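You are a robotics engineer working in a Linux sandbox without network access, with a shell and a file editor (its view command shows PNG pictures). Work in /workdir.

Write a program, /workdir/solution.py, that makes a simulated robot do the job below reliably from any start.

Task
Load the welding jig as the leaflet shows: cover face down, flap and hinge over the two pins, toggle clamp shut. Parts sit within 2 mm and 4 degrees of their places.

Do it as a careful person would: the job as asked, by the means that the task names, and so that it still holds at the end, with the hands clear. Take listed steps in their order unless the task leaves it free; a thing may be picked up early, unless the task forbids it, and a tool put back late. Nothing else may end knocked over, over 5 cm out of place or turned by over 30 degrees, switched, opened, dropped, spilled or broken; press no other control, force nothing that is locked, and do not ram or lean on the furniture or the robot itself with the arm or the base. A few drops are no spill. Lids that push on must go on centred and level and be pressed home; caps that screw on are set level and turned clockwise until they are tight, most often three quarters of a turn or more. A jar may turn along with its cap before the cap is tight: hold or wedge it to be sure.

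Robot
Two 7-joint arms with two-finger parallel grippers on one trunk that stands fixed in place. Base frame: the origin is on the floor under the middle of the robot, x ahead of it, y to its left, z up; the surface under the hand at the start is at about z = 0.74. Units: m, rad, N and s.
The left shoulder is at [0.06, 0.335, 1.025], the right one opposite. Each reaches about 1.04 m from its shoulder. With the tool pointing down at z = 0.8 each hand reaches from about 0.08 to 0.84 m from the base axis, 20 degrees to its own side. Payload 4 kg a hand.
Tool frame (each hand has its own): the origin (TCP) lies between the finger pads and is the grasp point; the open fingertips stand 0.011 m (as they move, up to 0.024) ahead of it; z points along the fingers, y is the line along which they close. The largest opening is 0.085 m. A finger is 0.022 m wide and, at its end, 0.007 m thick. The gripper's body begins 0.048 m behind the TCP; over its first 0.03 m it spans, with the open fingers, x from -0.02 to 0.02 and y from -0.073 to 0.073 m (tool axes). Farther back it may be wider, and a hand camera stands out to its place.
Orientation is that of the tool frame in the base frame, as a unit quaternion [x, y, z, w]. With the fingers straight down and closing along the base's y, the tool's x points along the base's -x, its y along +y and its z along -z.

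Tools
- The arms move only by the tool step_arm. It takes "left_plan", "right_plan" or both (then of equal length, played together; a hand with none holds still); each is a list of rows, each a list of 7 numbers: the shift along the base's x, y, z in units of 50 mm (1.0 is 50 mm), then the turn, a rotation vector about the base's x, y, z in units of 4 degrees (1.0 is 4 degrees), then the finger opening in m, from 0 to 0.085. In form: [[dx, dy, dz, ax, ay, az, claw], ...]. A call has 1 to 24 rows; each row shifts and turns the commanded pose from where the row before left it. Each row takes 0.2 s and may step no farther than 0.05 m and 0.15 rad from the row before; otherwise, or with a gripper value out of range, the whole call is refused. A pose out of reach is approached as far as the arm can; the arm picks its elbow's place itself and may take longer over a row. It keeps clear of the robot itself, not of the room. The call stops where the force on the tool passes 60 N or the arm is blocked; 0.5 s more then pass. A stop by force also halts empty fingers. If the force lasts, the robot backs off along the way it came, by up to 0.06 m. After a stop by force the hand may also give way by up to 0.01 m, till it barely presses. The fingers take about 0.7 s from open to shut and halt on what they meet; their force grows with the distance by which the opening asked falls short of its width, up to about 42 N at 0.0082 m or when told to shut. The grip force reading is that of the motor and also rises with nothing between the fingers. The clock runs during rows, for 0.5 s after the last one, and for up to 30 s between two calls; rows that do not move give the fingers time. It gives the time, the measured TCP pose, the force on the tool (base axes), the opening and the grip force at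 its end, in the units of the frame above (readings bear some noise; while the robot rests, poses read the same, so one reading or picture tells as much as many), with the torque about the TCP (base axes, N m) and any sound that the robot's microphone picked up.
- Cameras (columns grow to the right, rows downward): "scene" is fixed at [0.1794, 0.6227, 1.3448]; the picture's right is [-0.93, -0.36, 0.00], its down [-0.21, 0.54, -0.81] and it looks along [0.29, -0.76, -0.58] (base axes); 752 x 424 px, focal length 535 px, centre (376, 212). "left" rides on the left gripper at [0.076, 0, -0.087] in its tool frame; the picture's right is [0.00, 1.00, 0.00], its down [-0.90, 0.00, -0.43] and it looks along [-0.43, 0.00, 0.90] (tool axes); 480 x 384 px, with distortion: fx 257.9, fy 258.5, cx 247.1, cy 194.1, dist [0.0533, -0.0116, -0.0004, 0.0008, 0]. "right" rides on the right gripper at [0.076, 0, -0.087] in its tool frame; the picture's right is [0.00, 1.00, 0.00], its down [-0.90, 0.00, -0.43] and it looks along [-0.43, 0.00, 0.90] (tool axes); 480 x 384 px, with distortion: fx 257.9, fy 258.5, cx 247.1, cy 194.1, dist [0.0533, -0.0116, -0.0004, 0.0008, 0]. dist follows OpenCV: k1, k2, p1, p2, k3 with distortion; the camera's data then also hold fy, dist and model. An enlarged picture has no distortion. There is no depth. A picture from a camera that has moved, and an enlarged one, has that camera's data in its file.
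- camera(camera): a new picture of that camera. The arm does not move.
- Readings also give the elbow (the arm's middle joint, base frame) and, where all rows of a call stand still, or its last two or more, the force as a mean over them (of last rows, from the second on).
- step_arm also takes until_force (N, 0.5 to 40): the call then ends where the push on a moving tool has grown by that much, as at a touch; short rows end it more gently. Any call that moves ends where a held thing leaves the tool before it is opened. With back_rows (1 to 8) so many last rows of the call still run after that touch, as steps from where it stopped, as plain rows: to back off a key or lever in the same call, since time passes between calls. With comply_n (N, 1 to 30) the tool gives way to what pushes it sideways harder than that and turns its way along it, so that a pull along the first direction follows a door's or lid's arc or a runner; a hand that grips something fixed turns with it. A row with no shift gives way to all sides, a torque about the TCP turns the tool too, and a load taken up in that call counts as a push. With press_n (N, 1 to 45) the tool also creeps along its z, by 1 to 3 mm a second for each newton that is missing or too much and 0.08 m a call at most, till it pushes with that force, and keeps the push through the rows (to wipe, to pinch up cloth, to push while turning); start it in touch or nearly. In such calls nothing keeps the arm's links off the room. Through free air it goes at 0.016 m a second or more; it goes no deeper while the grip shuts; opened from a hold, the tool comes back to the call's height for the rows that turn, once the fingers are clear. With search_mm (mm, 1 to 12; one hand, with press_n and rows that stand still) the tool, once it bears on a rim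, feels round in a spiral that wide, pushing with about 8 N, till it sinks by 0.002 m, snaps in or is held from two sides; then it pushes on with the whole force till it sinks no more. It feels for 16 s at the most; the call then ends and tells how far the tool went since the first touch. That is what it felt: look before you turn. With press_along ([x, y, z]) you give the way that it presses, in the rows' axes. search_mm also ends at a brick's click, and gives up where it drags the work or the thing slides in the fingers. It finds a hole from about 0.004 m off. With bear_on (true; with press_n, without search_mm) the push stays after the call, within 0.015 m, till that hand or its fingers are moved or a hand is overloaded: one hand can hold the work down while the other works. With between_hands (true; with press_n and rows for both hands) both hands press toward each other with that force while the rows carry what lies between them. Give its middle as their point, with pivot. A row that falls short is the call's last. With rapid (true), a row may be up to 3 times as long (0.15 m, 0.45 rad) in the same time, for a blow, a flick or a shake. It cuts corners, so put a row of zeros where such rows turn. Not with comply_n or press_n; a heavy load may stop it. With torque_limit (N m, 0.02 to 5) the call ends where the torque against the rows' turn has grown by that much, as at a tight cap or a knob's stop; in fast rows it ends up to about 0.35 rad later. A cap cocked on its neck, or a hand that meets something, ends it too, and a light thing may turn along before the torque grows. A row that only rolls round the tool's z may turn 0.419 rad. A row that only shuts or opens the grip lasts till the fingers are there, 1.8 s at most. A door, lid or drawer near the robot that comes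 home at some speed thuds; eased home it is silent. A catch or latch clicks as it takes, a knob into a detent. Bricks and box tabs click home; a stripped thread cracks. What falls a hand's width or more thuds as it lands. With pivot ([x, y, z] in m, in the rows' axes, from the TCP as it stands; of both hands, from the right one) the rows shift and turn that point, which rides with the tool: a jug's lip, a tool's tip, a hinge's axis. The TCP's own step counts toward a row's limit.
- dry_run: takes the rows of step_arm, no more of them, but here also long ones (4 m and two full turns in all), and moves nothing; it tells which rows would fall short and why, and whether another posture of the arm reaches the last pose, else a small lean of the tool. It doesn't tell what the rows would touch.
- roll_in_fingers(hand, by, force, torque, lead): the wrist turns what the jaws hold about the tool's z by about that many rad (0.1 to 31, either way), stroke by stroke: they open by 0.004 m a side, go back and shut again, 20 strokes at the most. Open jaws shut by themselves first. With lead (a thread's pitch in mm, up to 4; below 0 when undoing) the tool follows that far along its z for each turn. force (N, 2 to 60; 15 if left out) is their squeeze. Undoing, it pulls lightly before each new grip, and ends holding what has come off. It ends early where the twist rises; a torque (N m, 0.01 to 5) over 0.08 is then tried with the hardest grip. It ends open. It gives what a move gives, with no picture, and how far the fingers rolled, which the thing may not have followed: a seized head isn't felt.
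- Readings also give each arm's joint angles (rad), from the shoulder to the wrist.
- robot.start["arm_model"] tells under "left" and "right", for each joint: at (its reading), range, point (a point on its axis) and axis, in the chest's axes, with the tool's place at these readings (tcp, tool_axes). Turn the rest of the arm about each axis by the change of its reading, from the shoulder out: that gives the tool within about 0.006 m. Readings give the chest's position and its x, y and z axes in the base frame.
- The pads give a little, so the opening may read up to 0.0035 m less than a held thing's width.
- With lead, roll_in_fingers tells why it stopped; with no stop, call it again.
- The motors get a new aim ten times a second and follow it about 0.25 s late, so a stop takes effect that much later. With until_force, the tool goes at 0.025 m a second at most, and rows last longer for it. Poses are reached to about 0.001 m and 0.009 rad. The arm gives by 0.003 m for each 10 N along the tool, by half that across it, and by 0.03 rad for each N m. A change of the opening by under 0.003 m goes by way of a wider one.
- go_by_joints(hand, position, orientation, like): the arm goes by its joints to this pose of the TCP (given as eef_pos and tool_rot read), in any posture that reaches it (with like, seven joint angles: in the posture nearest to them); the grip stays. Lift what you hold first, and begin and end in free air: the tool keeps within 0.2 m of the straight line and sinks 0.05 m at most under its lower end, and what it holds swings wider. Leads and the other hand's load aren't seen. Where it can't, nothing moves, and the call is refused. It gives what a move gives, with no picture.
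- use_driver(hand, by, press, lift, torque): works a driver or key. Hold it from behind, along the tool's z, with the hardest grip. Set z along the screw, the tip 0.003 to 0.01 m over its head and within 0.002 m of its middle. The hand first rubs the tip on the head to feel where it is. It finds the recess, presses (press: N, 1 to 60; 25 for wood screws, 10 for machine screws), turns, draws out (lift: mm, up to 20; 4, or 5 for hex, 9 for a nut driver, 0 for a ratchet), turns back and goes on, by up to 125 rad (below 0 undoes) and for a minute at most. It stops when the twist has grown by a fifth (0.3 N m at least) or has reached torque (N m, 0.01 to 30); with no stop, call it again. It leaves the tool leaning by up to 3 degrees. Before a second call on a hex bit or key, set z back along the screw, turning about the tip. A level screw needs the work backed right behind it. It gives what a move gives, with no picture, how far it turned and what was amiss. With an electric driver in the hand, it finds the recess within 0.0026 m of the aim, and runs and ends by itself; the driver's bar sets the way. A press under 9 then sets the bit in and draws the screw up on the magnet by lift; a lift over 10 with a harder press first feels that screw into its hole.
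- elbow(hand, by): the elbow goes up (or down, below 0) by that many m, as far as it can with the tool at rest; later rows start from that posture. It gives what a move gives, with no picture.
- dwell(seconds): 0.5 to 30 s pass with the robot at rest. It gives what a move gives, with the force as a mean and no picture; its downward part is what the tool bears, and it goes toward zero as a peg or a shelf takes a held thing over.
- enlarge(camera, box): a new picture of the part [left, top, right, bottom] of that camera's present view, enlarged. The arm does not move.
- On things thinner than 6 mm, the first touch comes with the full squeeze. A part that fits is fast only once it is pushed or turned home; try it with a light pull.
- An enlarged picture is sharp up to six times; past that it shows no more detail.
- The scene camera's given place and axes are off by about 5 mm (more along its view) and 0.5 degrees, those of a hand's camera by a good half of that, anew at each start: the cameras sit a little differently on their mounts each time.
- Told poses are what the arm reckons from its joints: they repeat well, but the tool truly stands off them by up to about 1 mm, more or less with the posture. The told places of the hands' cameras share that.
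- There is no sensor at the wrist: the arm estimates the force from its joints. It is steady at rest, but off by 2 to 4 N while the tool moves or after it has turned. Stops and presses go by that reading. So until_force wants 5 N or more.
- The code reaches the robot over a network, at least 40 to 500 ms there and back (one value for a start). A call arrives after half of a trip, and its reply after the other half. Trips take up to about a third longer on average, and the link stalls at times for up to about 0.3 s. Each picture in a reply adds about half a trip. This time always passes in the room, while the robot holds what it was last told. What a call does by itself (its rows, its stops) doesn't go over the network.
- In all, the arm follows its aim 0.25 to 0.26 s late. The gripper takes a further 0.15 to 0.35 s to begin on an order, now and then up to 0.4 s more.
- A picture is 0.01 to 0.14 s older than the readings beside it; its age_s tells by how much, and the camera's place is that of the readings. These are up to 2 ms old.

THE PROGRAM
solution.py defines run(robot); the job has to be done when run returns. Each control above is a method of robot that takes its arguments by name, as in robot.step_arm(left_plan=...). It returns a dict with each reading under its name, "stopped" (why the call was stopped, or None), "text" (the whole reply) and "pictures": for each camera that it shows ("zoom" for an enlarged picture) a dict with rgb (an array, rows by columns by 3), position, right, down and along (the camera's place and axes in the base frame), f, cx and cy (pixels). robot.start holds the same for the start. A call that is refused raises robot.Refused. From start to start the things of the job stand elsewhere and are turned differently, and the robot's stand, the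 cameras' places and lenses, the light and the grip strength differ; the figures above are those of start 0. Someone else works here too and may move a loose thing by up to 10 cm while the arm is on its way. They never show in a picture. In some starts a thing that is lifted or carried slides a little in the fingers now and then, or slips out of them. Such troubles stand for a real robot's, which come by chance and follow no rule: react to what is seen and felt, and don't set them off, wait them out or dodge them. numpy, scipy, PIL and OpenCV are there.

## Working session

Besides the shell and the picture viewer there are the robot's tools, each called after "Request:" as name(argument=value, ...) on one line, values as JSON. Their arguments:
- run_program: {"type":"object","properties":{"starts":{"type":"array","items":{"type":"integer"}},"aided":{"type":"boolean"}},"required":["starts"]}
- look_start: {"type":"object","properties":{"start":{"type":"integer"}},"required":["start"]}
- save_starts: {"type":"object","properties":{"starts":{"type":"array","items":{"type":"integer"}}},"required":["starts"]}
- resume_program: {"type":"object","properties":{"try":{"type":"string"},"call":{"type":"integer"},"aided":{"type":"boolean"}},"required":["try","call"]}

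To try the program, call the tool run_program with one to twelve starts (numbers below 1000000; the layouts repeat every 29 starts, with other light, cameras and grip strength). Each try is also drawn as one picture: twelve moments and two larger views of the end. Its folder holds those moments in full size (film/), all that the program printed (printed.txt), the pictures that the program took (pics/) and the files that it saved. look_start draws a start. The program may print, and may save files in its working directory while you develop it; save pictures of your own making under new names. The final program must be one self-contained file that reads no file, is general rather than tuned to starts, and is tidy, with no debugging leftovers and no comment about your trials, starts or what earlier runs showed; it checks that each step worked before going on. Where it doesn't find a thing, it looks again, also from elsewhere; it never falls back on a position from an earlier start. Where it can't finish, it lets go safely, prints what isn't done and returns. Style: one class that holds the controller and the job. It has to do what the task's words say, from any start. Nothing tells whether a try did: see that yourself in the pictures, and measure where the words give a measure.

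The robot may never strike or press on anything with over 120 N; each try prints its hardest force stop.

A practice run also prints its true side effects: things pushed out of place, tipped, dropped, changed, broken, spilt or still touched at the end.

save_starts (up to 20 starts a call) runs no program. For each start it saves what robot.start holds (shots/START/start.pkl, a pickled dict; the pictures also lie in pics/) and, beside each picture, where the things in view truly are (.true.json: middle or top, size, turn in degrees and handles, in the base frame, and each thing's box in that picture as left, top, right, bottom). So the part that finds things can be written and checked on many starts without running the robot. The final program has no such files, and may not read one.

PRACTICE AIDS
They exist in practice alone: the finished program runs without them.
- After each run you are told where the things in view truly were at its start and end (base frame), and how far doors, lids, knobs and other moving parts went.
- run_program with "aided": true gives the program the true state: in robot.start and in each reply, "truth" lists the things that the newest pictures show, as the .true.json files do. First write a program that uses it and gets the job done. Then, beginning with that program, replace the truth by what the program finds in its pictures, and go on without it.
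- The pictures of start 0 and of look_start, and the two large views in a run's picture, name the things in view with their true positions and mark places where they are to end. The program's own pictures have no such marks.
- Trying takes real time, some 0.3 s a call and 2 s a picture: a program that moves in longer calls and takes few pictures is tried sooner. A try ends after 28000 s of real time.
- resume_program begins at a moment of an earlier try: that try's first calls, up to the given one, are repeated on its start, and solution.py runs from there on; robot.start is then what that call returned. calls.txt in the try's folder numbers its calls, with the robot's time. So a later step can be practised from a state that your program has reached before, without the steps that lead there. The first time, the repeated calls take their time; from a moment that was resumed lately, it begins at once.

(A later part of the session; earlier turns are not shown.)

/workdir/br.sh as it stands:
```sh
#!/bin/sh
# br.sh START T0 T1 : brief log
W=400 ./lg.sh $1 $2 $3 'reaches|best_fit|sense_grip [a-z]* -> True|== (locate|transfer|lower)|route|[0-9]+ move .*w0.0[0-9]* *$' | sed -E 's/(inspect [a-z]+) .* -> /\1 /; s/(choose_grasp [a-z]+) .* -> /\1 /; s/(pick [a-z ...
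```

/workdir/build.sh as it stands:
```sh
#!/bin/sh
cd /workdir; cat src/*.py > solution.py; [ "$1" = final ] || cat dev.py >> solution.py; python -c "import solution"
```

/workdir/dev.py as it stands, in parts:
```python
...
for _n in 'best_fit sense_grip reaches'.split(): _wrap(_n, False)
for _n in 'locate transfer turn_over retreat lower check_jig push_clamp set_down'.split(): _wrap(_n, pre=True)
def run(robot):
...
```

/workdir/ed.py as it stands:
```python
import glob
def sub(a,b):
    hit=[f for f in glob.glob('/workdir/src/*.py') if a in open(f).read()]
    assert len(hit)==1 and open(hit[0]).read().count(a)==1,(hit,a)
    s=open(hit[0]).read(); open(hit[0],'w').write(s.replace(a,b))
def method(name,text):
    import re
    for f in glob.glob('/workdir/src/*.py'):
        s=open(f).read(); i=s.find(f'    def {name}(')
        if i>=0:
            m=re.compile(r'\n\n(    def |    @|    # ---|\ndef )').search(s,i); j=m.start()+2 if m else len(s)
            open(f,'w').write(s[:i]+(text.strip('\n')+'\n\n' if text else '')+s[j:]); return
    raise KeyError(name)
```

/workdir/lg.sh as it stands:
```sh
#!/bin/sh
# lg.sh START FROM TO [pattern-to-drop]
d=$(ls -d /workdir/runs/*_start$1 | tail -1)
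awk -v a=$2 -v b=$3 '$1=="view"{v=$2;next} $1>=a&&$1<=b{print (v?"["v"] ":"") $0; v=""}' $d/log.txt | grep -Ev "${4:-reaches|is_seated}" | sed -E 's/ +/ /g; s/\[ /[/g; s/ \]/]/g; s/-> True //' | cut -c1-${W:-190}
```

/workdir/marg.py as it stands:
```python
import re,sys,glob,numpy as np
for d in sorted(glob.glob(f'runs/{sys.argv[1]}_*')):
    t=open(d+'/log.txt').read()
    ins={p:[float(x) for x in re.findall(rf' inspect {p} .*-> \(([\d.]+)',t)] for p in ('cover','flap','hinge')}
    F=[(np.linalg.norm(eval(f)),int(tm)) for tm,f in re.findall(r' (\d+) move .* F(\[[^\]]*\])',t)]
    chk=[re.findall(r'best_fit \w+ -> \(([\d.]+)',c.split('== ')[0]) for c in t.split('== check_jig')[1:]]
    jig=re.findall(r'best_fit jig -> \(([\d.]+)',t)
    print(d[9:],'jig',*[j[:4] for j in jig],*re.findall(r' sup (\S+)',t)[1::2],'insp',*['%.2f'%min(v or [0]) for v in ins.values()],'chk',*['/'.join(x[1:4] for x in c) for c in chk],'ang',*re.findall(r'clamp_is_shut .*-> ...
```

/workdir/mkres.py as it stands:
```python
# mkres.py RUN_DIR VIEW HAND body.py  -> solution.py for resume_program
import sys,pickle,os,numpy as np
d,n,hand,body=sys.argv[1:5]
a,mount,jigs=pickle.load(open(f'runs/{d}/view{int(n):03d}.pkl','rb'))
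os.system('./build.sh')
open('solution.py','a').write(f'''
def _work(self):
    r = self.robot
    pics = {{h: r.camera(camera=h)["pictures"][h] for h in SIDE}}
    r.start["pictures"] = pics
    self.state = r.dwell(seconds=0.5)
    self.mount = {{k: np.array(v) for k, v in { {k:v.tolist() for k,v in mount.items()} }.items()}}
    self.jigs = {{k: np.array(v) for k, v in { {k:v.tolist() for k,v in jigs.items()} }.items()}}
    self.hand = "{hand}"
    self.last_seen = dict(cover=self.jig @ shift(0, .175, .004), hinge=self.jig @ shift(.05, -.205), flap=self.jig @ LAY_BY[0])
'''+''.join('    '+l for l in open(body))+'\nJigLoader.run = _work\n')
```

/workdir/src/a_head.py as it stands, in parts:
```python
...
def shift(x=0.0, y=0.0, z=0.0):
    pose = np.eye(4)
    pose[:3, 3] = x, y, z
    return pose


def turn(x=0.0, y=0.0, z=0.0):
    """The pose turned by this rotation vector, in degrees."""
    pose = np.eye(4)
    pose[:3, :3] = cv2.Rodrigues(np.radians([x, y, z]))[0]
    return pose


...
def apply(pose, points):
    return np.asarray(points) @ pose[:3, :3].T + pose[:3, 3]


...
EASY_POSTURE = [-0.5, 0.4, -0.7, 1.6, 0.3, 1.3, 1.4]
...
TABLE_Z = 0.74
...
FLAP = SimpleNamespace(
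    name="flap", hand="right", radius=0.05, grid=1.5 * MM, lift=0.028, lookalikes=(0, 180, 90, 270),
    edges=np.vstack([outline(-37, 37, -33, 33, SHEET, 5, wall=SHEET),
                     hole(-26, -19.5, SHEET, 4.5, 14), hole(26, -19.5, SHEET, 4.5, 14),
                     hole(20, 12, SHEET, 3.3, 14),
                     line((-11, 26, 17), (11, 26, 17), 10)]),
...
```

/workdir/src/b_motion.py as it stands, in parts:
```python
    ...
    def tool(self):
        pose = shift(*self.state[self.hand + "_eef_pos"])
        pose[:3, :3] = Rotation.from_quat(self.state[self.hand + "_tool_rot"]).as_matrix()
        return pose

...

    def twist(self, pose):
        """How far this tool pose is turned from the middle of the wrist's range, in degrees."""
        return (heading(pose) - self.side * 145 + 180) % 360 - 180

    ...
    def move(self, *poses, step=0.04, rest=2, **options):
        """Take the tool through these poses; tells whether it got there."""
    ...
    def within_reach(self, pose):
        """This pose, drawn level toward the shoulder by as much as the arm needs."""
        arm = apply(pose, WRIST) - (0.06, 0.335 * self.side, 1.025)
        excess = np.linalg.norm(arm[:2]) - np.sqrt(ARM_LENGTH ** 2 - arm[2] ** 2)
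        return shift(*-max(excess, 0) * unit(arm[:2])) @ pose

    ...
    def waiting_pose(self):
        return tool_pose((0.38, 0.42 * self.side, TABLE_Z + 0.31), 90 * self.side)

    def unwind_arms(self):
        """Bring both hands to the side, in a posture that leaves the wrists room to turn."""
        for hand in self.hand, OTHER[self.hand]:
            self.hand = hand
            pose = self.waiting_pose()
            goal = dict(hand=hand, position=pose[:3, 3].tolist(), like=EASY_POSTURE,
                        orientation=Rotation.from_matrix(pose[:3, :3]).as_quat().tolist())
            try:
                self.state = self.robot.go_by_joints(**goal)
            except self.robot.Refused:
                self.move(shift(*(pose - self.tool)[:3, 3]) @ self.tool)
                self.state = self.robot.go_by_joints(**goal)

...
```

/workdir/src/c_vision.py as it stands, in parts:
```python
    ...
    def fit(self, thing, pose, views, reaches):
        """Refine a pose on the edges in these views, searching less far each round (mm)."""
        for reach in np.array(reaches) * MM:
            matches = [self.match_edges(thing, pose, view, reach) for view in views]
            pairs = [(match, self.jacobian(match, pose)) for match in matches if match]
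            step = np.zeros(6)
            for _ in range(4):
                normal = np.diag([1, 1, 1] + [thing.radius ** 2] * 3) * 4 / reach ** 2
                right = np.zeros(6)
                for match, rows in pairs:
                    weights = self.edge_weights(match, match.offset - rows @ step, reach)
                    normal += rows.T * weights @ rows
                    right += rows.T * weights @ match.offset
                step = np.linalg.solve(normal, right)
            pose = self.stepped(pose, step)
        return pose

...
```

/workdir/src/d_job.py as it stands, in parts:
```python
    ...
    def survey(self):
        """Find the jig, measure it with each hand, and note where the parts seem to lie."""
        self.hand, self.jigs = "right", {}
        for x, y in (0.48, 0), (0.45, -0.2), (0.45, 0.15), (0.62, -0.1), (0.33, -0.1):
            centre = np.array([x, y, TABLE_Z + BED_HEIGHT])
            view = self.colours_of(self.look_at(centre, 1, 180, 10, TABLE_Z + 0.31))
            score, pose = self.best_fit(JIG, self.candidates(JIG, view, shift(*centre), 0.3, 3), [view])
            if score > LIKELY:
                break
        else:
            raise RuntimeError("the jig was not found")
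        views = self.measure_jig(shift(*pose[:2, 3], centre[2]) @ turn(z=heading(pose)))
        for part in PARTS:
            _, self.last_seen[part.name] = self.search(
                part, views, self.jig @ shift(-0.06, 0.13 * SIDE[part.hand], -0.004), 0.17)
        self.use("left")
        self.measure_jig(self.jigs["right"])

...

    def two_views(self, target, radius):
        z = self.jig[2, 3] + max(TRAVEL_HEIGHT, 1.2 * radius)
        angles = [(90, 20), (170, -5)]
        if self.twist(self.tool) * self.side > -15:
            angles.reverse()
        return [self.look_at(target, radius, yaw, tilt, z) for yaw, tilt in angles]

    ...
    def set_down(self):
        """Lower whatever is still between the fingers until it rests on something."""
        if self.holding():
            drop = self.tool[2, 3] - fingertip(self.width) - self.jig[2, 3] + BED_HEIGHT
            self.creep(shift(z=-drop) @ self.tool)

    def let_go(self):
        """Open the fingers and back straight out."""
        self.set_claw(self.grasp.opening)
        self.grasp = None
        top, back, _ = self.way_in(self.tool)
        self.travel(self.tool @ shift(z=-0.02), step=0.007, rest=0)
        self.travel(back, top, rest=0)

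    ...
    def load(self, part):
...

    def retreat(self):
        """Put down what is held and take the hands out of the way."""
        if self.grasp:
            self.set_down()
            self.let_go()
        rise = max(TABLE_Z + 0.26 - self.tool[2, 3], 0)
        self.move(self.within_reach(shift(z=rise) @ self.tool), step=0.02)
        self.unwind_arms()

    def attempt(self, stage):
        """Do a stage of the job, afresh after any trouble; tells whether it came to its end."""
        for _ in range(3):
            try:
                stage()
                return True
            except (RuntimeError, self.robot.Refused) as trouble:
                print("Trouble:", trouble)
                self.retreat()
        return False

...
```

Request:
run_program(starts=[1001,1002,1003,1004,1005,1006,1007,1008,1009,1010,1011,1012])

```text
start 1001: the program ran to its end; ended at 344 s after 213 calls; force stops 0; side effects: none; picture: runs/028_start1001/film.png
truly, at the start (base frame, m): pressed cover middle [0.481, 0.215, 0.764], turned 90.0 degrees; tabbed flap middle [0.456, 0.065, 0.764], turned -172.0 degrees; flat hinge middle [0.531, -0.165, 0.759], turned -90.0 degrees; toggle clamp middle [0.441, -0.065, 0.829], turned to 95.0 degrees (shut 0.0, open 95.0); water tube middle [0.563, -0.365, 0.783], turned -90.0 degrees; copper shank middle [0.639, -0.365, 0.783], turned -90.0 degrees; leaflet middle [0.758, 0.084, 0.873], turned -86.0 degrees; electrode cap middle [0.551, -0.455, 0.752], turned -90.0 degrees
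truly, at the end (base frame, m): pressed cover middle [0.481, 0.04, 0.76], turned 90.0 degrees; tabbed flap middle [0.442, 0.04, 0.764], turned -91.0 degrees; flat hinge middle [0.441, 0.009, 0.76], turned -89.0 degrees; water tube middle [0.563, -0.365, 0.783], turned -90.0 degrees; electrode cap middle [0.551, -0.455, 0.752], turned -90.0 degrees; copper shank middle [0.639, -0.365, 0.783], turned -90.0 degrees; red work t-shirt middle [0.48, 0.709, 0.784], its own corners (two of the hem, then the upper outer ends) [[0.469, 0.779, 0.741], [0.473, 0.568, 0.749], [0.419, 0.656, 0.741], [0.43, 0.694, 0.741]], the middle of its top edge [0.408, 0.639, 0.741], 13% lying open
truly, parts that move: toggle clamp turns from 0 (shut) to 95 (open) degrees: 95 at the start, 0.1 to 95 on the way, 0.1 at the end
The jig is loaded and clamped.
t344 cpu20 transfers [1, 4, 1] inspects 12 stops 2 lost 2 unreach 0

start 1002: the program ran to its end; ended at 295 s after 167 calls; force stops 0; side effects: none; picture: runs/028_start1002/film.png
truly, at the start (base frame, m): pressed cover middle [0.431, 0.165, 0.764], turned 90.0 degrees; tabbed flap middle [0.446, 0.04, 0.764], turned -27.0 degrees; flat hinge middle [0.481, -0.215, 0.759], turned -90.0 degrees; toggle clamp middle [0.391, -0.115, 0.829], turned to 95.0 degrees (shut 0.0, open 95.0); leaflet middle [0.715, 0.028, 0.873], turned -91.0 degrees; water tube middle [0.513, -0.415, 0.783], turned -90.0 degrees; copper shank middle [0.589, -0.415, 0.783], turned -90.0 degrees
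truly, at the end (base frame, m): pressed cover middle [0.431, -0.009, 0.76], turned 90.0 degrees; tabbed flap middle [0.391, -0.01, 0.764], turned -90.0 degrees; flat hinge middle [0.392, -0.041, 0.76], turned -90.0 degrees; water tube middle [0.513, -0.415, 0.783], turned -90.0 degrees; electrode cap middle [0.501, -0.505, 0.752], turned -90.0 degrees; copper shank middle [0.589, -0.415, 0.783], turned -90.0 degrees; red work t-shirt middle [0.43, 0.659, 0.784], its own corners (two of the hem, then the upper outer ends) [[0.419, 0.729, 0.741], [0.423, 0.518, 0.749], [0.369, 0.606, 0.741], [0.38, 0.644, 0.741]], the middle of its top edge [0.358, 0.589, 0.741], 13% lying open; toggle clamp middle [0.391, -0.051, 0.797], turned to 0.1 degrees (shut 0.0, open 95.0)
truly, parts that move: toggle clamp turns from 0 (shut) to 95 (open) degrees: 95 at the start, 0.1 to 95 on the way, 0.1 at the end
The jig is loaded and clamped.
t295 cpu15 transfers [1, 2, 1] inspects 8 stops 0 lost 0 unreach 0

start 1003: the program ran to its end; ended at 275 s after 148 calls; force stops 0; side effects: none; picture: runs/028_start1003/film.png
truly, at the start (base frame, m): pressed cover middle [0.431, 0.215, 0.764], turned 90.0 degrees; tabbed flap middle [0.272, -0.061, 0.755], turned 173.0 degrees; flat hinge middle [0.481, -0.165, 0.759], turned -90.0 degrees; toggle clamp middle [0.391, -0.065, 0.829], turned to 95.0 degrees (shut 0.0, open 95.0); water tube middle [0.513, -0.365, 0.783], turned -90.0 degrees; copper shank middle [0.589, -0.365, 0.783], turned -90.0 degrees; leaflet middle [0.731, 0.022, 0.873], turned -88.0 degrees; electrode cap middle [0.501, -0.455, 0.752], turned -90.0 degrees
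truly, at the end (base frame, m): pressed cover middle [0.431, 0.04, 0.76], turned 90.0 degrees; tabbed flap middle [0.391, 0.04, 0.764], turned -90.0 degrees; flat hinge middle [0.391, 0.009, 0.76], turned -90.0 degrees; water tube middle [0.513, -0.365, 0.783], turned -90.0 degrees; electrode cap middle [0.501, -0.455, 0.752], turned -90.0 degrees; copper shank middle [0.589, -0.365, 0.783], turned -90.0 degrees
truly, parts that move: toggle clamp turns from 0 (shut) to 95 (open) degrees: 95 at the start, 0.1 to 95 on the way, 0.1 at the end
The jig is loaded and clamped.
t275 cpu12 transfers [1, 1, 1] inspects 7 stops 0 lost 0 unreach 0

start 1004: the program ran to its end; ended at 291 s after 166 calls; force stops 0; side effects: none; picture: runs/028_start1004/film.png
truly, at the start (base frame, m): pressed cover middle [0.481, 0.065, 0.764], turned 90.0 degrees; tabbed flap middle [0.479, -0.068, 0.764], turned 136.0 degrees; flat hinge middle [0.531, -0.315, 0.759], turned -90.0 degrees; toggle clamp middle [0.441, -0.215, 0.829], turned to 95.0 degrees (shut 0.0, open 95.0); leaflet middle [0.722, -0.1, 0.873], turned -86.0 degrees; water tube middle [0.563, -0.515, 0.783], turned -90.0 degrees; copper shank middle [0.639, -0.515, 0.783], turned -90.0 degrees; electrode cap middle [0.551, -0.605, 0.752], turned -90.0 degrees
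truly, at the end (base frame, m): pressed cover middle [0.481, -0.11, 0.76], turned 90.0 degrees; tabbed flap middle [0.442, -0.11, 0.764], turned -90.0 degrees; flat hinge middle [0.441, -0.141, 0.76], turned -90.0 degrees; red work t-shirt middle [0.48, 0.559, 0.784], its own corners (two of the hem, then the upper outer ends) [[0.469, 0.629, 0.741], [0.473, 0.418, 0.749], [0.419, 0.506, 0.741], [0.43, 0.544, 0.741]], the middle of its top edge [0.408, 0.489, 0.741], 13% lying open; water tube middle [0.563, -0.515, 0.783], turned -90.0 degrees; toggle clamp middle [0.441, -0.151, 0.797], turned to 0.1 degrees (shut 0.0, open 95.0); copper shank middle [0.639, -0.515, 0.783], turned -90.0 degrees; electrode cap middle [0.551, -0.605, 0.752], turned -90.0 degrees
truly, parts that move: toggle clamp turns from 0 (shut) to 95 (open) degrees: 95 at the start, 0.1 to 95 on the way, 0.1 at the end
The jig is loaded and clamped.
t290 cpu14 transfers [1, 2, 1] inspects 8 stops 0 lost 0 unreach 0

start 1005: the program ran to its end; ended at 310 s after 184 calls; force stops 0; side effects: none; picture: runs/028_start1005/film.png
truly, at the start (base frame, m): pressed cover middle [0.431, 0.165, 0.764], turned 90.0 degrees; tabbed flap middle [0.408, 0.027, 0.764], turned -6.0 degrees; flat hinge middle [0.481, -0.215, 0.759], turned -90.0 degrees; toggle clamp middle [0.391, -0.115, 0.829], turned to 95.0 degrees (shut 0.0, open 95.0); water tube middle [0.513, -0.415, 0.783], turned -90.0 degrees; copper shank middle [0.589, -0.415, 0.783], turned -90.0 degrees; leaflet middle [0.723, -0.042, 0.873], turned -92.0 degrees; electrode cap middle [0.501, -0.505, 0.752], turned -90.0 degrees
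truly, at the end (base frame, m): pressed cover middle [0.431, -0.01, 0.76], turned 90.0 degrees; tabbed flap middle [0.392, -0.01, 0.764], turned -90.0 degrees; flat hinge middle [0.391, -0.041, 0.76], turned -90.0 degrees; water tube middle [0.513, -0.415, 0.783], turned -90.0 degrees; electrode cap middle [0.501, -0.505, 0.752], turned -90.0 degrees; copper shank middle [0.589, -0.415, 0.783], turned -90.0 degrees; toggle clamp middle [0.391, -0.051, 0.797], turned to 0.1 degrees (shut 0.0, open 95.0)
truly, parts that move: toggle clamp turns from 0 (shut) to 95 (open) degrees: 95 at the start, 0.1 to 95 on the way, 0.1 at the end
The jig is loaded and clamped.
t310 cpu14 transfers [1, 2, 2] inspects 10 stops 1 lost 1 unreach 0

start 1006: the program ran to its end; ended at 397 s after 198 calls; force stops 0; side effects: none; picture: runs/028_start1006/film.png
truly, at the start (base frame, m): pressed cover middle [0.481, 0.215, 0.764], turned 90.0 degrees; tabbed flap middle [0.447, 0.06, 0.764], turned 109.0 degrees; flat hinge middle [0.531, -0.165, 0.759], turned -90.0 degrees; toggle clamp middle [0.441, -0.065, 0.829], turned to 95.0 degrees (shut 0.0, open 95.0); leaflet middle [0.787, 0.048, 0.873], turned -103.0 degrees; water tube middle [0.563, -0.365, 0.783], turned -90.0 degrees; copper shank middle [0.639, -0.365, 0.783], turned -90.0 degrees
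truly, at the end (base frame, m): pressed cover middle [0.482, 0.04, 0.76], turned 90.0 degrees; tabbed flap middle [0.441, 0.04, 0.764], turned -90.0 degrees; flat hinge middle [0.441, 0.009, 0.76], turned -90.0 degrees; water tube middle [0.563, -0.365, 0.783], turned -90.0 degrees; electrode cap middle [0.551, -0.455, 0.752], turned -90.0 degrees; copper shank middle [0.639, -0.365, 0.783], turned -90.0 degrees; red work t-shirt middle [0.48, 0.709, 0.784], its own corners (two of the hem, then the upper outer ends) [[0.469, 0.779, 0.741], [0.473, 0.568, 0.749], [0.419, 0.656, 0.741], [0.43, 0.694, 0.741]], the middle of its top edge [0.408, 0.639, 0.741], 13% lying open
truly, parts that move: toggle clamp turns from 0 (shut) to 95 (open) degrees: 95 at the start, 0.1 to 95 on the way, 0.1 at the end
The jig is loaded and clamped.
t397 cpu16 transfers [1, 2, 2] inspects 10 stops 1 lost 1 unreach 0

start 1007: the program ran to its end; ended at 258 s after 140 calls; force stops 0; side effects: none; picture: runs/028_start1007/film.png
truly, at the start (base frame, m): pressed cover middle [0.431, 0.165, 0.764], turned 90.0 degrees; tabbed flap middle [0.459, -0.108, 0.759], turned -105.0 degrees; flat hinge middle [0.481, -0.215, 0.759], turned -90.0 degrees; water tube middle [0.513, -0.415, 0.783], turned -90.0 degrees; leaflet middle [0.698, 0.056, 0.873], turned -91.0 degrees; copper shank middle [0.589, -0.415, 0.783], turned -90.0 degrees; toggle clamp middle [0.391, -0.115, 0.829], turned to 95.0 degrees (shut 0.0, open 95.0); electrode cap middle [0.501, -0.505, 0.752], turned -90.0 degrees
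truly, at the end (base frame, m): pressed cover middle [0.431, -0.01, 0.76], turned 90.0 degrees; tabbed flap middle [0.392, -0.01, 0.764], turned -90.0 degrees; flat hinge middle [0.391, -0.041, 0.76], turned -90.0 degrees; water tube middle [0.513, -0.415, 0.783], turned -90.0 degrees; electrode cap middle [0.501, -0.505, 0.752], turned -90.0 degrees; copper shank middle [0.589, -0.415, 0.783], turned -90.0 degrees; toggle clamp middle [0.391, -0.051, 0.797], turned to 0.1 degrees (shut 0.0, open 95.0)
truly, parts that move: toggle clamp turns from 0 (shut) to 95 (open) degrees: 95 at the start, 0.1 to 95 on the way, 0.1 at the end
The jig is loaded and clamped.
t258 cpu14 transfers [1, 1, 1] inspects 7 stops 0 lost 0 unreach 0

start 1008: the program ran to its end; ended at 259 s after 140 calls; force stops 0; side effects: none; picture: runs/028_start1008/film.png
truly, at the start (base frame, m): pressed cover middle [0.431, 0.065, 0.764], turned 90.0 degrees; tabbed flap middle [0.369, -0.335, 0.764], turned 87.0 degrees; flat hinge middle [0.481, -0.315, 0.759], turned -90.0 degrees; toggle clamp middle [0.391, -0.215, 0.829], turned to 95.0 degrees (shut 0.0, open 95.0); water tube middle [0.513, -0.515, 0.783], turned -90.0 degrees; copper shank middle [0.589, -0.515, 0.783], turned -90.0 degrees; electrode cap middle [0.501, -0.605, 0.752], turned -90.0 degrees; leaflet middle [0.727, -0.126, 0.873], turned -97.0 degrees
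truly, at the end (base frame, m): pressed cover middle [0.431, -0.11, 0.76], turned 90.0 degrees; tabbed flap middle [0.391, -0.11, 0.764], turned -90.0 degrees; flat hinge middle [0.391, -0.141, 0.76], turned -90.0 degrees; red work t-shirt middle [0.43, 0.559, 0.784], its own corners (two of the hem, then the upper outer ends) [[0.419, 0.629, 0.741], [0.423, 0.418, 0.749], [0.369, 0.506, 0.741], [0.38, 0.544, 0.741]], the middle of its top edge [0.358, 0.489, 0.741], 13% lying open; water tube middle [0.513, -0.515, 0.783], turned -90.0 degrees; copper shank middle [0.589, -0.515, 0.783], turned -90.0 degrees; toggle clamp middle [0.391, -0.151, 0.797], turned to 0.1 degrees (shut 0.0, open 95.0); electrode cap middle [0.501, -0.605, 0.752], turned -90.0 degrees
truly, parts that move: toggle clamp turns from 0 (shut) to 95 (open) degrees: 95 at the start, 0.1 to 95 on the way, 0.1 at the end
The jig is loaded and clamped.
t259 cpu12 transfers [1, 1, 1] inspects 7 stops 0 lost 0 unreach 0

start 1009: the program ran to its end; ended at 291 s after 148 calls; force stops 0; side effects: none; picture: runs/028_start1009/film.png
truly, at the start (base frame, m): pressed cover middle [0.481, 0.115, 0.764], turned 90.0 degrees; tabbed flap middle [0.361, -0.288, 0.759], turned 92.0 degrees; flat hinge middle [0.531, -0.265, 0.759], turned -90.0 degrees; water tube middle [0.563, -0.465, 0.783], turned -90.0 degrees; toggle clamp middle [0.441, -0.165, 0.829], turned to 95.0 degrees (shut 0.0, open 95.0); copper shank middle [0.639, -0.465, 0.783], turned -90.0 degrees; electrode cap middle [0.551, -0.555, 0.752], turned -90.0 degrees; leaflet middle [0.77, 0.048, 0.873], turned -93.0 degrees
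truly, at the end (base frame, m): pressed cover middle [0.482, -0.059, 0.76], turned 90.0 degrees; tabbed flap middle [0.441, -0.059, 0.764], turned -90.0 degrees; flat hinge middle [0.441, -0.091, 0.76], turned -90.0 degrees; water tube middle [0.563, -0.465, 0.783], turned -90.0 degrees; red work t-shirt middle [0.48, 0.609, 0.784], its own corners (two of the hem, then the upper outer ends) [[0.469, 0.679, 0.741], [0.473, 0.468, 0.749], [0.419, 0.556, 0.741], [0.43, 0.594, 0.741]], the middle of its top edge [0.408, 0.539, 0.741], 13% lying open; electrode cap middle [0.551, -0.555, 0.752], turned -90.0 degrees; copper shank middle [0.639, -0.465, 0.783], turned -90.0 degrees; toggle clamp middle [0.441, -0.101, 0.797], turned to 0.1 degrees (shut 0.0, open 95.0)
truly, parts that move: toggle clamp turns from 0 (shut) to 95 (open) degrees: 95 at the start, 0.1 to 95 on the way, 0.1 at the end
The jig is loaded and clamped.
t291 cpu23 transfers [1, 1, 1] inspects 7 stops 0 lost 0 unreach 0

start 1010: the program ran to its end; ended at 290 s after 154 calls; force stops 0; side effects: none; picture: runs/028_start1010/film.png
truly, at the start (base frame, m): pressed cover middle [0.531, 0.165, 0.764], turned 90.0 degrees; tabbed flap middle [0.471, -0.164, 0.762], turned -14.0 degrees; flat hinge middle [0.581, -0.215, 0.759], turned -90.0 degrees; toggle clamp middle [0.491, -0.115, 0.829], turned to 95.0 degrees (shut 0.0, open 95.0); water tube middle [0.613, -0.415, 0.783], turned -90.0 degrees; copper shank middle [0.689, -0.415, 0.783], turned -90.0 degrees; electrode cap middle [0.601, -0.505, 0.752], turned -90.0 degrees; leaflet middle [0.839, 0.041, 0.873], turned -98.0 degrees
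truly, at the end (base frame, m): pressed cover middle [0.532, -0.009, 0.76], turned 90.0 degrees; tabbed flap middle [0.492, -0.01, 0.764], turned -90.0 degrees; flat hinge middle [0.491, -0.041, 0.76], turned -90.0 degrees; water tube middle [0.613, -0.415, 0.783], turned -90.0 degrees; electrode cap middle [0.601, -0.505, 0.752], turned -90.0 degrees; red work t-shirt middle [0.53, 0.659, 0.784], its own corners (two of the hem, then the upper outer ends) [[0.519, 0.729, 0.741], [0.523, 0.518, 0.749], [0.469, 0.606, 0.741], [0.48, 0.644, 0.741]], the middle of its top edge [0.458, 0.589, 0.741], 13% lying open; copper shank middle [0.689, -0.415, 0.783], turned -90.0 degrees
truly, parts that move: toggle clamp turns from 0 (shut) to 95 (open) degrees: 95 at the start, 0.1 to 95 on the way, 0.1 at the end
Trouble: the right arm did not get where it was sent
The jig is loaded and clamped.
t290 cpu25 transfers [1, 1, 1] inspects 7 stops 0 lost 0 unreach 1

start 1011: the program ran to its end; ended at 296 s after 148 calls; force stops 0; side effects: none; picture: runs/028_start1011/film.png
truly, at the start (base frame, m): pressed cover middle [0.531, 0.265, 0.764], turned 90.0 degrees; tabbed flap middle [0.372, -0.105, 0.748], turned -19.0 degrees; flat hinge middle [0.581, -0.115, 0.759], turned -90.0 degrees; toggle clamp middle [0.491, -0.015, 0.829], turned to 95.0 degrees (shut 0.0, open 95.0); water tube middle [0.613, -0.315, 0.783], turned -90.0 degrees; leaflet middle [0.807, 0.142, 0.873], turned -89.0 degrees; copper shank middle [0.689, -0.315, 0.783], turned -90.0 degrees; electrode cap middle [0.601, -0.405, 0.752], turned -90.0 degrees
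truly, at the end (base frame, m): pressed cover middle [0.532, 0.09, 0.76], turned 90.0 degrees; tabbed flap middle [0.491, 0.09, 0.764], turned -90.0 degrees; flat hinge middle [0.491, 0.059, 0.76], turned -91.0 degrees; water tube middle [0.613, -0.315, 0.783], turned -90.0 degrees; electrode cap middle [0.601, -0.405, 0.752], turned -90.0 degrees; copper shank middle [0.689, -0.315, 0.783], turned -90.0 degrees
truly, parts that move: toggle clamp turns from 0 (shut) to 95 (open) degrees: 95 at the start, 0.1 to 95 on the way, 0.1 at the end
The jig is loaded and clamped.
t296 cpu22 transfers [1, 1, 1] inspects 7 stops 0 lost 0 unreach 0

start 1012: the program ran to its end; ended at 328 s after 157 calls; force stops 0; side effects: none; picture: runs/028_start1012/film.png
truly, at the start (base frame, m): pressed cover middle [0.431, 0.165, 0.764], turned 90.0 degrees; tabbed flap middle [0.264, -0.191, 0.748], turned -109.0 degrees; flat hinge middle [0.481, -0.215, 0.759], turned -90.0 degrees; water tube middle [0.513, -0.415, 0.783], turned -90.0 degrees; copper shank middle [0.589, -0.415, 0.783], turned -90.0 degrees; electrode cap middle [0.501, -0.505, 0.752], turned -90.0 degrees; toggle clamp middle [0.391, -0.115, 0.829], turned to 95.0 degrees (shut 0.0, open 95.0); leaflet middle [0.682, 0.086, 0.873], turned -97.0 degrees; leaflet middle [0.84, -0.57, 0.873], turned -90.0 degrees
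truly, at the end (base frame, m): pressed cover middle [0.431, -0.01, 0.76], turned 90.0 degrees; tabbed flap middle [0.391, -0.009, 0.764], turned -90.0 degrees; flat hinge middle [0.391, -0.041, 0.76], turned -90.0 degrees; water tube middle [0.513, -0.415, 0.783], turned -90.0 degrees; electrode cap middle [0.501, -0.505, 0.752], turned -90.0 degrees; copper shank middle [0.589, -0.415, 0.783], turned -90.0 degrees; toggle clamp middle [0.391, -0.051, 0.797], turned to 0.1 degrees (shut 0.0, open 95.0)
truly, parts that move: toggle clamp turns from 0 (shut) to 95 (open) degrees: 95 at the start, 0.1 to 95 on the way, 0.1 at the end
The jig is loaded and clamped.
t328 cpu14 transfers [1, 2, 1] inspects 9 stops 0 lost 0 unreach 0
```

```bash
cd /workdir && python marg.py 028
```

```text
start1001 jig 0.86 0.84 0.84 insp 0.88 0.90 0.96 chk .87/.72/.94 .82/.68/.75 ang False True F 7@68 ff 21
start1002 jig 0.87 0.84 0.84 insp 0.89 0.89 0.95 chk .88/.83/.92 .84/.78/.74 ang False True F 10@13 ff 42
start1003 jig 0.96 0.95 0.94 insp 0.90 0.92 0.94 chk .90/.79/.92 .84/.75/.73 ang False True F 10@69 ff 41
start1004 jig 0.85 0.85 0.84 insp 0.93 0.90 0.95 chk .90/.77/.90 .84/.76/.73 ang False True F 8@13 ff 28
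start1005 jig 0.86 0.83 0.81 insp 0.87 0.90 0.96 chk .87/.77/.93 .80/.71/.76 ang False True F 8@67 ff 27
start1006 jig 0.90 0.89 0.88 insp 0.89 0.91 0.95 chk .86/.76/.93 .83/.73/.75 ang False True F 7@39 ff 20
start1007 jig 0.89 0.86 0.87 insp 0.89 0.90 0.92 chk .86/.79/.87 .81/.70/.72 ang False True F 7@50 ff 25
start1008 jig 0.96 0.93 0.95 insp 0.92 0.89 0.94 chk .90/.77/.84 .84/.73/.70 ang False True F 7@81 ff 30
start1009 jig 0.96 0.93 0.90 insp 0.87 0.91 0.96 chk .86/.72/.94 .81/.67/.75 ang False True F 9@86 ff 30
start1010 jig 0.92 0.91 0.90 insp 0.87 0.86 0.95 chk .87/.76/.92 .82/.73/.75 ang False True F 11@27 ff 30
start1011 jig 0.96 0.95 0.95 insp 0.92 0.87 0.94 chk .93/.73/.89 .85/.68/.70 ang False True F 6@37 ff 43
start1012 jig 0.94 0.91 0.94 insp 0.92 0.85 0.95 chk .89/.75/.89 .83/.70/.71 ang False True F 6@50 ff 41
```

```bash
cd /workdir && cp -r src src_028; grep -n -B7 -A4 UNREACH runs/028_start1010/log.txt | grep -v "view\|best_fit" | sed -E 's/ +/ /g' | cut -c1-400; grep -h UNREACH runs/017_start14/log.txt | sed -E 's/ +/ /g' | cut -c1-400
```

```text
166-183 sense_grip flap -> True v<[-11.2 25.9 29.4] h179.9 [ 0.6 29.6]> w0.0013
167- 185 move -> True F[1.0, -0.8, 0.3] w0.01 
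168- 186 move Jv<[-60.5 27. 45.7] h179.4 [ 1.7 29. ]> -> True err [ 0.3 0.1 -0.1] [ 0. -0. -0.] F[1.2, -0.9, 0.6] w0.01 
169- 188 move Jv<[-99.2 29.5 115.7] h179.4 [ 1.7 29. ]> Jv<[-99.2 29.5 160. ] h179.4 [ 1.7 29. ]> -> True err [-0.9 -0.2 0.2] [ 0.2 -0.1 0.2] F[1.2, -0.6, 0.9] w0.01 
170-188 == locate flap
171- 190 move Jv<[ 16.9 9.9 160. ] h-169.8 [-0. -5.]> -> True err [ 0.6 -0.1 -0.3] [0.2 0.1 0.2] F[1.6, 1.8, -0.2] w0.0848 
173: 194 move Jv<[-39.6 -16.2 160. ] h-89.8 [-0. 20.]> -> False err [ 4.6 2.5 -0.1] [-2.1 0.1 -6.9] F[0.8, -3.1, 2.0] w0.0848 UNREACH , -0.3769, 1.0341] right hand out of reach, approached as far as the arm can: row 14 (row 14: joint 7 at its end (1 is at the shoulder); short by 0.004 m and 0.105 rad) right joints allow a turn about
174-194 == retreat 
175- 196 move Jv<[-35. -13.7 244.1] h-96.7 [-0. 17.9]> -> True err [-0.8 0.3 -0.6] [-0.2 -0.1 -0.1] F[2.1, -2.4, 1.0] w0.0848 
176-208 == locate flap
177- 210 move Jv<[-151.8 429.5 324.6] h89.9 [0.1 0.2]> Jv<[-151.8 429.3 294.9] h90.1 [-0. -0.]> -> True err [ 0. -0.5 0.9] [-0.1 -0.1 0.2] F[-0.1, 0.9, 0.5] w0.0853 
 169 move Jv<[ 68.5 -12.5 180. ] h170.1 [ 0. -5.]> -> True err [-12.7 12.8 -4.4] [-0.7 -1. 1.4] F[0.5, 0.9, -1.0] w0.0852 UNREACH
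```

```bash
cd /workdir && awk '$2>185 && $2<192' runs/028_start1010/calls.txt; sed -i "s/s += f\" F{L.state\[L.hand + '_wrist_force'\]}/s += f\" E{L.state[L.hand + '_elbow'][2]:.2f} q{L.state[L.hand + '_joint angles'][6]:.1f} F{L.state[L.hand + '_wrist_force']}/" dev.py; cat > b2.py <<'E'
def show(): print(self.state['time'], self.state['right_elbow'], self.state['right_joint angles'], self.state['right_eef_pos'], self.state['stopped'])
show()
for by in (0.4, 0.2, 0.2):
    try: self.state = r.elbow(hand='right', by=by); show()
    except r.Refused as e: print(e)
print(self.state['text'][:200])
self.two_views(apply(self.jig, (-.04, 0, 0)), .07); show()
E
python mkres.py 028_start1010 30 right b2.py; python -c "
import pickle; s=pickle.load(open('shots/0/start.pkl','rb')); m=s['arm_model']['right']; print([j['range'] for j in m['joints']] if 'joints' in m else m)" | cut -c1-400; ./br.sh 1010 135 190
```

```text
99 185.2 s step_arm
100 186.4 s step_arm
101 188.0 s step_arm
102 190.2 s step_arm
103 190.3 s enlarge
{'at': [-0.18867, 0.307, -0.80372, 1.52926, 0.22166, 1.39818, 2.51327], 'range': [[-3.05433, 3.05433], [-2.19911, 2.19911], [-3.05433, 3.05433], [0.03491, 2.53073], [-3.05433, 3.05433], [-2.04204, 2.04204], [-3.05433, 3.05433]], 'point': [[0.06, -0.33, -0.1284], [0.059, -0.3353, 0.0], [0.1202, -0.3535, 0.2005], [0.1792, -0.3602, 0.4025], [0.3418, -0.2341, 0.3685], [0.426, -0.1725, 0.3505], [0.4261
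140 inspect cover (0.8683, J<[0.5 -0. -0.5] h0.3 [-0.1 -0.8]>)
151 inspect flap (0.8561, J<[-60. -155. -2.3] h75.8 [-0.2 4.4]>)
151 choose_grasp flap (v<[-12.1 26. 28.5] h180.0 [0. 30.]>, J<[-40. 0. 0.] h-0.0 [0. 0.]>)
166 pick flap ff23.6
```

Request:
resume_program(try="runs/028_start1010", call=101)

```text
start 1010: the program ran to its end; ended at 200 s after 9 calls; force stops 0; side effects: none; picture: runs/029_start1010/film.png
truly, at the start (base frame, m): pressed cover middle [0.531, 0.165, 0.764], turned 90.0 degrees; tabbed flap middle [0.471, -0.164, 0.762], turned -14.0 degrees; flat hinge middle [0.581, -0.215, 0.759], turned -90.0 degrees; toggle clamp middle [0.491, -0.115, 0.829], turned to 95.0 degrees (shut 0.0, open 95.0); water tube middle [0.613, -0.415, 0.783], turned -90.0 degrees; copper shank middle [0.689, -0.415, 0.783], turned -90.0 degrees; electrode cap middle [0.601, -0.505, 0.752], turned -90.0 degrees; leaflet middle [0.839, 0.041, 0.873], turned -98.0 degrees
truly, at the end (base frame, m): pressed cover middle [0.532, -0.009, 0.76], turned 90.0 degrees; tabbed flap middle [0.492, -0.01, 0.764], turned -90.0 degrees; flat hinge middle [0.581, -0.215, 0.759], turned -90.0 degrees; toggle clamp middle [0.491, -0.115, 0.829], turned to 95.0 degrees (shut 0.0, open 95.0); leaflet middle [0.839, 0.041, 0.873], turned -98.0 degrees; red work t-shirt middle [0.53, 0.659, 0.784], its own corners (two of the hem, then the upper outer ends) [[0.519, 0.729, 0.741], [0.523, 0.518, 0.749], [0.469, 0.606, 0.741], [0.48, 0.644, 0.741]], the middle of its top edge [0.458, 0.589, 0.741], 13% lying open; water tube middle [0.613, -0.415, 0.783], turned -90.0 degrees
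truly, parts that move: toggle clamp turns from 0 (shut) to 95 (open) degrees: 95 at the start, 95 to 95 on the way, 95 at the end
189.4 [0.2999, -0.2349, 1.3569] [0.408, 0.674, -0.937, 1.826, -1.925, -1.117, 1.225] [0.4324, 0.0196, 0.9159] None
191.2 [0.2251, -0.2039, 1.3911] [0.682, 0.524, -0.473, 1.836, -2.159, -0.864, 1.381] [0.4327, 0.0194, 0.9155] None
192.4 [0.2002, -0.1909, 1.3961] [0.81, 0.494, -0.286, 1.84, -2.255, -0.792, 1.454] [0.4326, 0.0194, 0.9155] None
193.3 [0.2002, -0.1909, 1.3961] [0.81, 0.494, -0.286, 1.84, -2.255, -0.792, 1.454] [0.4327, 0.0194, 0.9153] None
time: 193.3
left_eef_pos: [0.3799, 0.42, 1.0498]
left_tool_rot: [-0.706, 0.708, -0.001, -0.002]
left_wrist_force: [-0.1, -0.2, 0.4]
left_torque: [-0.07, 0.17, 0.13]
left_width: 0.0853
left_finger_forc
)), .07); show()
    ~~~~~~~~~~~~~~^^^^^^^^^^^^^^^^^^^^^^^^^^^^^^^^^^^^
  File "solution.py", line 691, in two_views
    return [self.look_at(target, radius, yaw, tilt, z) for yaw, tilt in angles]
            ~~~~~~~~~~~~^^^^^^^^^^^^^^^^^^^^^^^^^^^^^^
  File "solution.py", line 393, in look_at
    self.travel(self.within_reach(shift(*target - aim) @ pose))
    ~~~~~~~~~~~^^^^^^^^^^^^^^^^^^^^^^^^^^^^^^^^^^^^^^^^^^^^^^^^
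  File "solution.py", line 286, in travel
    raise RuntimeError(f"the {self.hand} arm did not get where it was sent")
RuntimeError: the right arm did not get where it was sent

t200 cpu0 transfers [0, 0, 0] inspects 0 stops 0 lost 0 unreach 1
```

```bash
cd /workdir && python - <<'E'
from ed import *
method('unwind_arms','''
    def unwind(self):
        """Bring the hand up and to the side, in a posture that leaves the wrist room to turn."""
        pose = self.waiting_pose()
        goal = dict(hand=self.hand, position=pose[:3, 3].tolist(), like=EASY_POSTURE,
                    orientation=Rotation.from_matrix(pose[:3, :3]).as_quat().tolist())
        rise = TABLE_Z + 0.26 - self.tool[2, 3]
        if rise > 0:
            self.move(self.within_reach(shift(z=rise) @ self.tool), step=0.02)
        try:
            self.state = self.robot.go_by_joints(**goal)
        except self.robot.Refused:
            self.move(shift(*(pose - self.tool)[:3, 3]) @ self.tool)
            self.state = self.robot.go_by_joints(**goal)
''')
method('retreat','''
    def retreat(self):
        """Put down what is held and take the hand out of the way."""
        if self.grasp:
            self.set_down()
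            self.let_go()
        self.unwind()
''')
sub('''            self.unwind_arms()
            if all(''','''            if all(''')
sub('''        self.hand, self.jigs = "right", {}
''','''        for hand in "left", "right":
            self.hand = hand
            self.unwind()
''')
sub('''    def two_views(self, target, radius):
''','''    def two_views(self, target, radius):
        if self.wrist_is_flipped():
            self.unwind()
''')
sub('''    def twist(self, pose):''','''    def wrist_is_flipped(self):
        return self.state[self.hand + "_joint angles"][5] < 0

    def twist(self, pose):''')
sub('''        for _ in range(3):
            try:
                stage()''','''        for _ in range(4):
            try:
                stage()''')
E
sed -i "s/'locate transfer turn_over retreat/'locate transfer turn_over unwind retreat/" dev.py; cat > b2.py <<'E'
self.last_seen['flap'] = self.jig @ shift(-.04)
self.load(FLAP); print(self.state['right_joint angles'])
E
python mkres.py 028_start1010 30 right b2.py; python - <<'E'
import pickle,glob,numpy as np
np.set_printoptions(precision=2,suppress=True)
S=[pickle.load(open(f,'rb')) for f in glob.glob('/workdir/shots/*/start.pkl')]
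for h in 'left','right':
    for k in '_eef_pos','_joint angles':
        a=np.array([s[h+k] for s in S]); print(h,k,a.min(0),a.max(0))
E
```

```text
left _eef_pos [ 0.37 -0.03  1.  ] [0.54 0.28 1.11]
left _joint angles [-0.64 -0.8  -1.18  0.63 -0.05  1.33  2.21] [2.44 0.76 1.41 1.53 0.8  1.76 2.79]
right _eef_pos [ 0.4  -0.58  1.  ] [ 0.55 -0.13  1.1 ]
right _joint angles [-0.83  0.19 -1.51  1.26 -0.62  1.31 -2.68] [0.5  0.69 1.19 1.66 0.64 1.61 2.62]
```

Request:
resume_program(try="runs/028_start1010", call=101)

```text
start 1010: the program ran to its end; ended at 207 s after 9 calls; force stops 0; side effects: none; picture: runs/030_start1010/film.png
truly, at the start (base frame, m): pressed cover middle [0.531, 0.165, 0.764], turned 90.0 degrees; tabbed flap middle [0.471, -0.164, 0.762], turned -14.0 degrees; flat hinge middle [0.581, -0.215, 0.759], turned -90.0 degrees; toggle clamp middle [0.491, -0.115, 0.829], turned to 95.0 degrees (shut 0.0, open 95.0); water tube middle [0.613, -0.415, 0.783], turned -90.0 degrees; copper shank middle [0.689, -0.415, 0.783], turned -90.0 degrees; electrode cap middle [0.601, -0.505, 0.752], turned -90.0 degrees; leaflet middle [0.839, 0.041, 0.873], turned -98.0 degrees
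truly, at the end (base frame, m): pressed cover middle [0.532, -0.009, 0.76], turned 90.0 degrees; tabbed flap middle [0.492, -0.01, 0.764], turned -90.0 degrees; flat hinge middle [0.581, -0.215, 0.759], turned -90.0 degrees; toggle clamp middle [0.491, -0.115, 0.829], turned to 95.0 degrees (shut 0.0, open 95.0); leaflet middle [0.839, 0.041, 0.873], turned -98.0 degrees; red work t-shirt middle [0.53, 0.659, 0.784], its own corners (two of the hem, then the upper outer ends) [[0.519, 0.729, 0.741], [0.523, 0.518, 0.749], [0.469, 0.606, 0.741], [0.48, 0.644, 0.741]], the middle of its top edge [0.458, 0.589, 0.741], 13% lying open; water tube middle [0.613, -0.415, 0.783], turned -90.0 degrees
truly, parts that move: toggle clamp turns from 0 (shut) to 95 (open) degrees: 95 at the start, 95 to 95 on the way, 95 at the end
[0.522, 0.838, -0.124, 1.005, 0.058, 1.379, -0.449]
t207 cpu0 transfers [0, 0, 0] inspects 1 stops 0 lost 0 unreach 0
```

```bash
cd /workdir && ./build.sh final && wc -l solution.py && awk 'length>100{print FILENAME": "FNR": "$0}' src/*.py; python -m pyflakes solution.py 2>&1 | head; python -m pycodestyle --max-line-length=100 solution.py 2>&1 | head -5; python - <<'E'
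import re
s=open('/workdir/solution.py').read()
for n in re.findall(r'def (\w+)',s)+re.findall(r'^([A-Z_]+) =',s,re.M):
    if len(re.findall(r'\b'+n+r'\b',s))<2: print('unused',n)
print(re.findall(r'.*\n\n\n\n.*',s), re.findall(r'.*\n\n\n    .*',s))
E
```

```text
994 solution.py
src/c_vision.py: 144:         """The share of the model's visible edges that the views bear out, each after its own fit."""
src/c_vision.py: 222:             cv2.circle(best, (int(column), int(row)), int(0.25 * thing.radius / thing.grid), -1e9, -1)
src/d_job.py: 11:             score, pose = self.best_fit(JIG, self.candidates(JIG, view, shift(*centre), 0.3, 3), [view])
src/d_job.py: 102:         """Whether the hinge lies right side up: its knuckle is a broad band, its back a thin seam."""
src/d_job.py: 225:             tips = apply(inverse(self.grip), [(x, 0, fingertip(self.width)) for x in (-0.011, 0.011)])
python3.13: No module named pyflakes
python3.13: No module named pycodestyle
unused __init__
[] []
```

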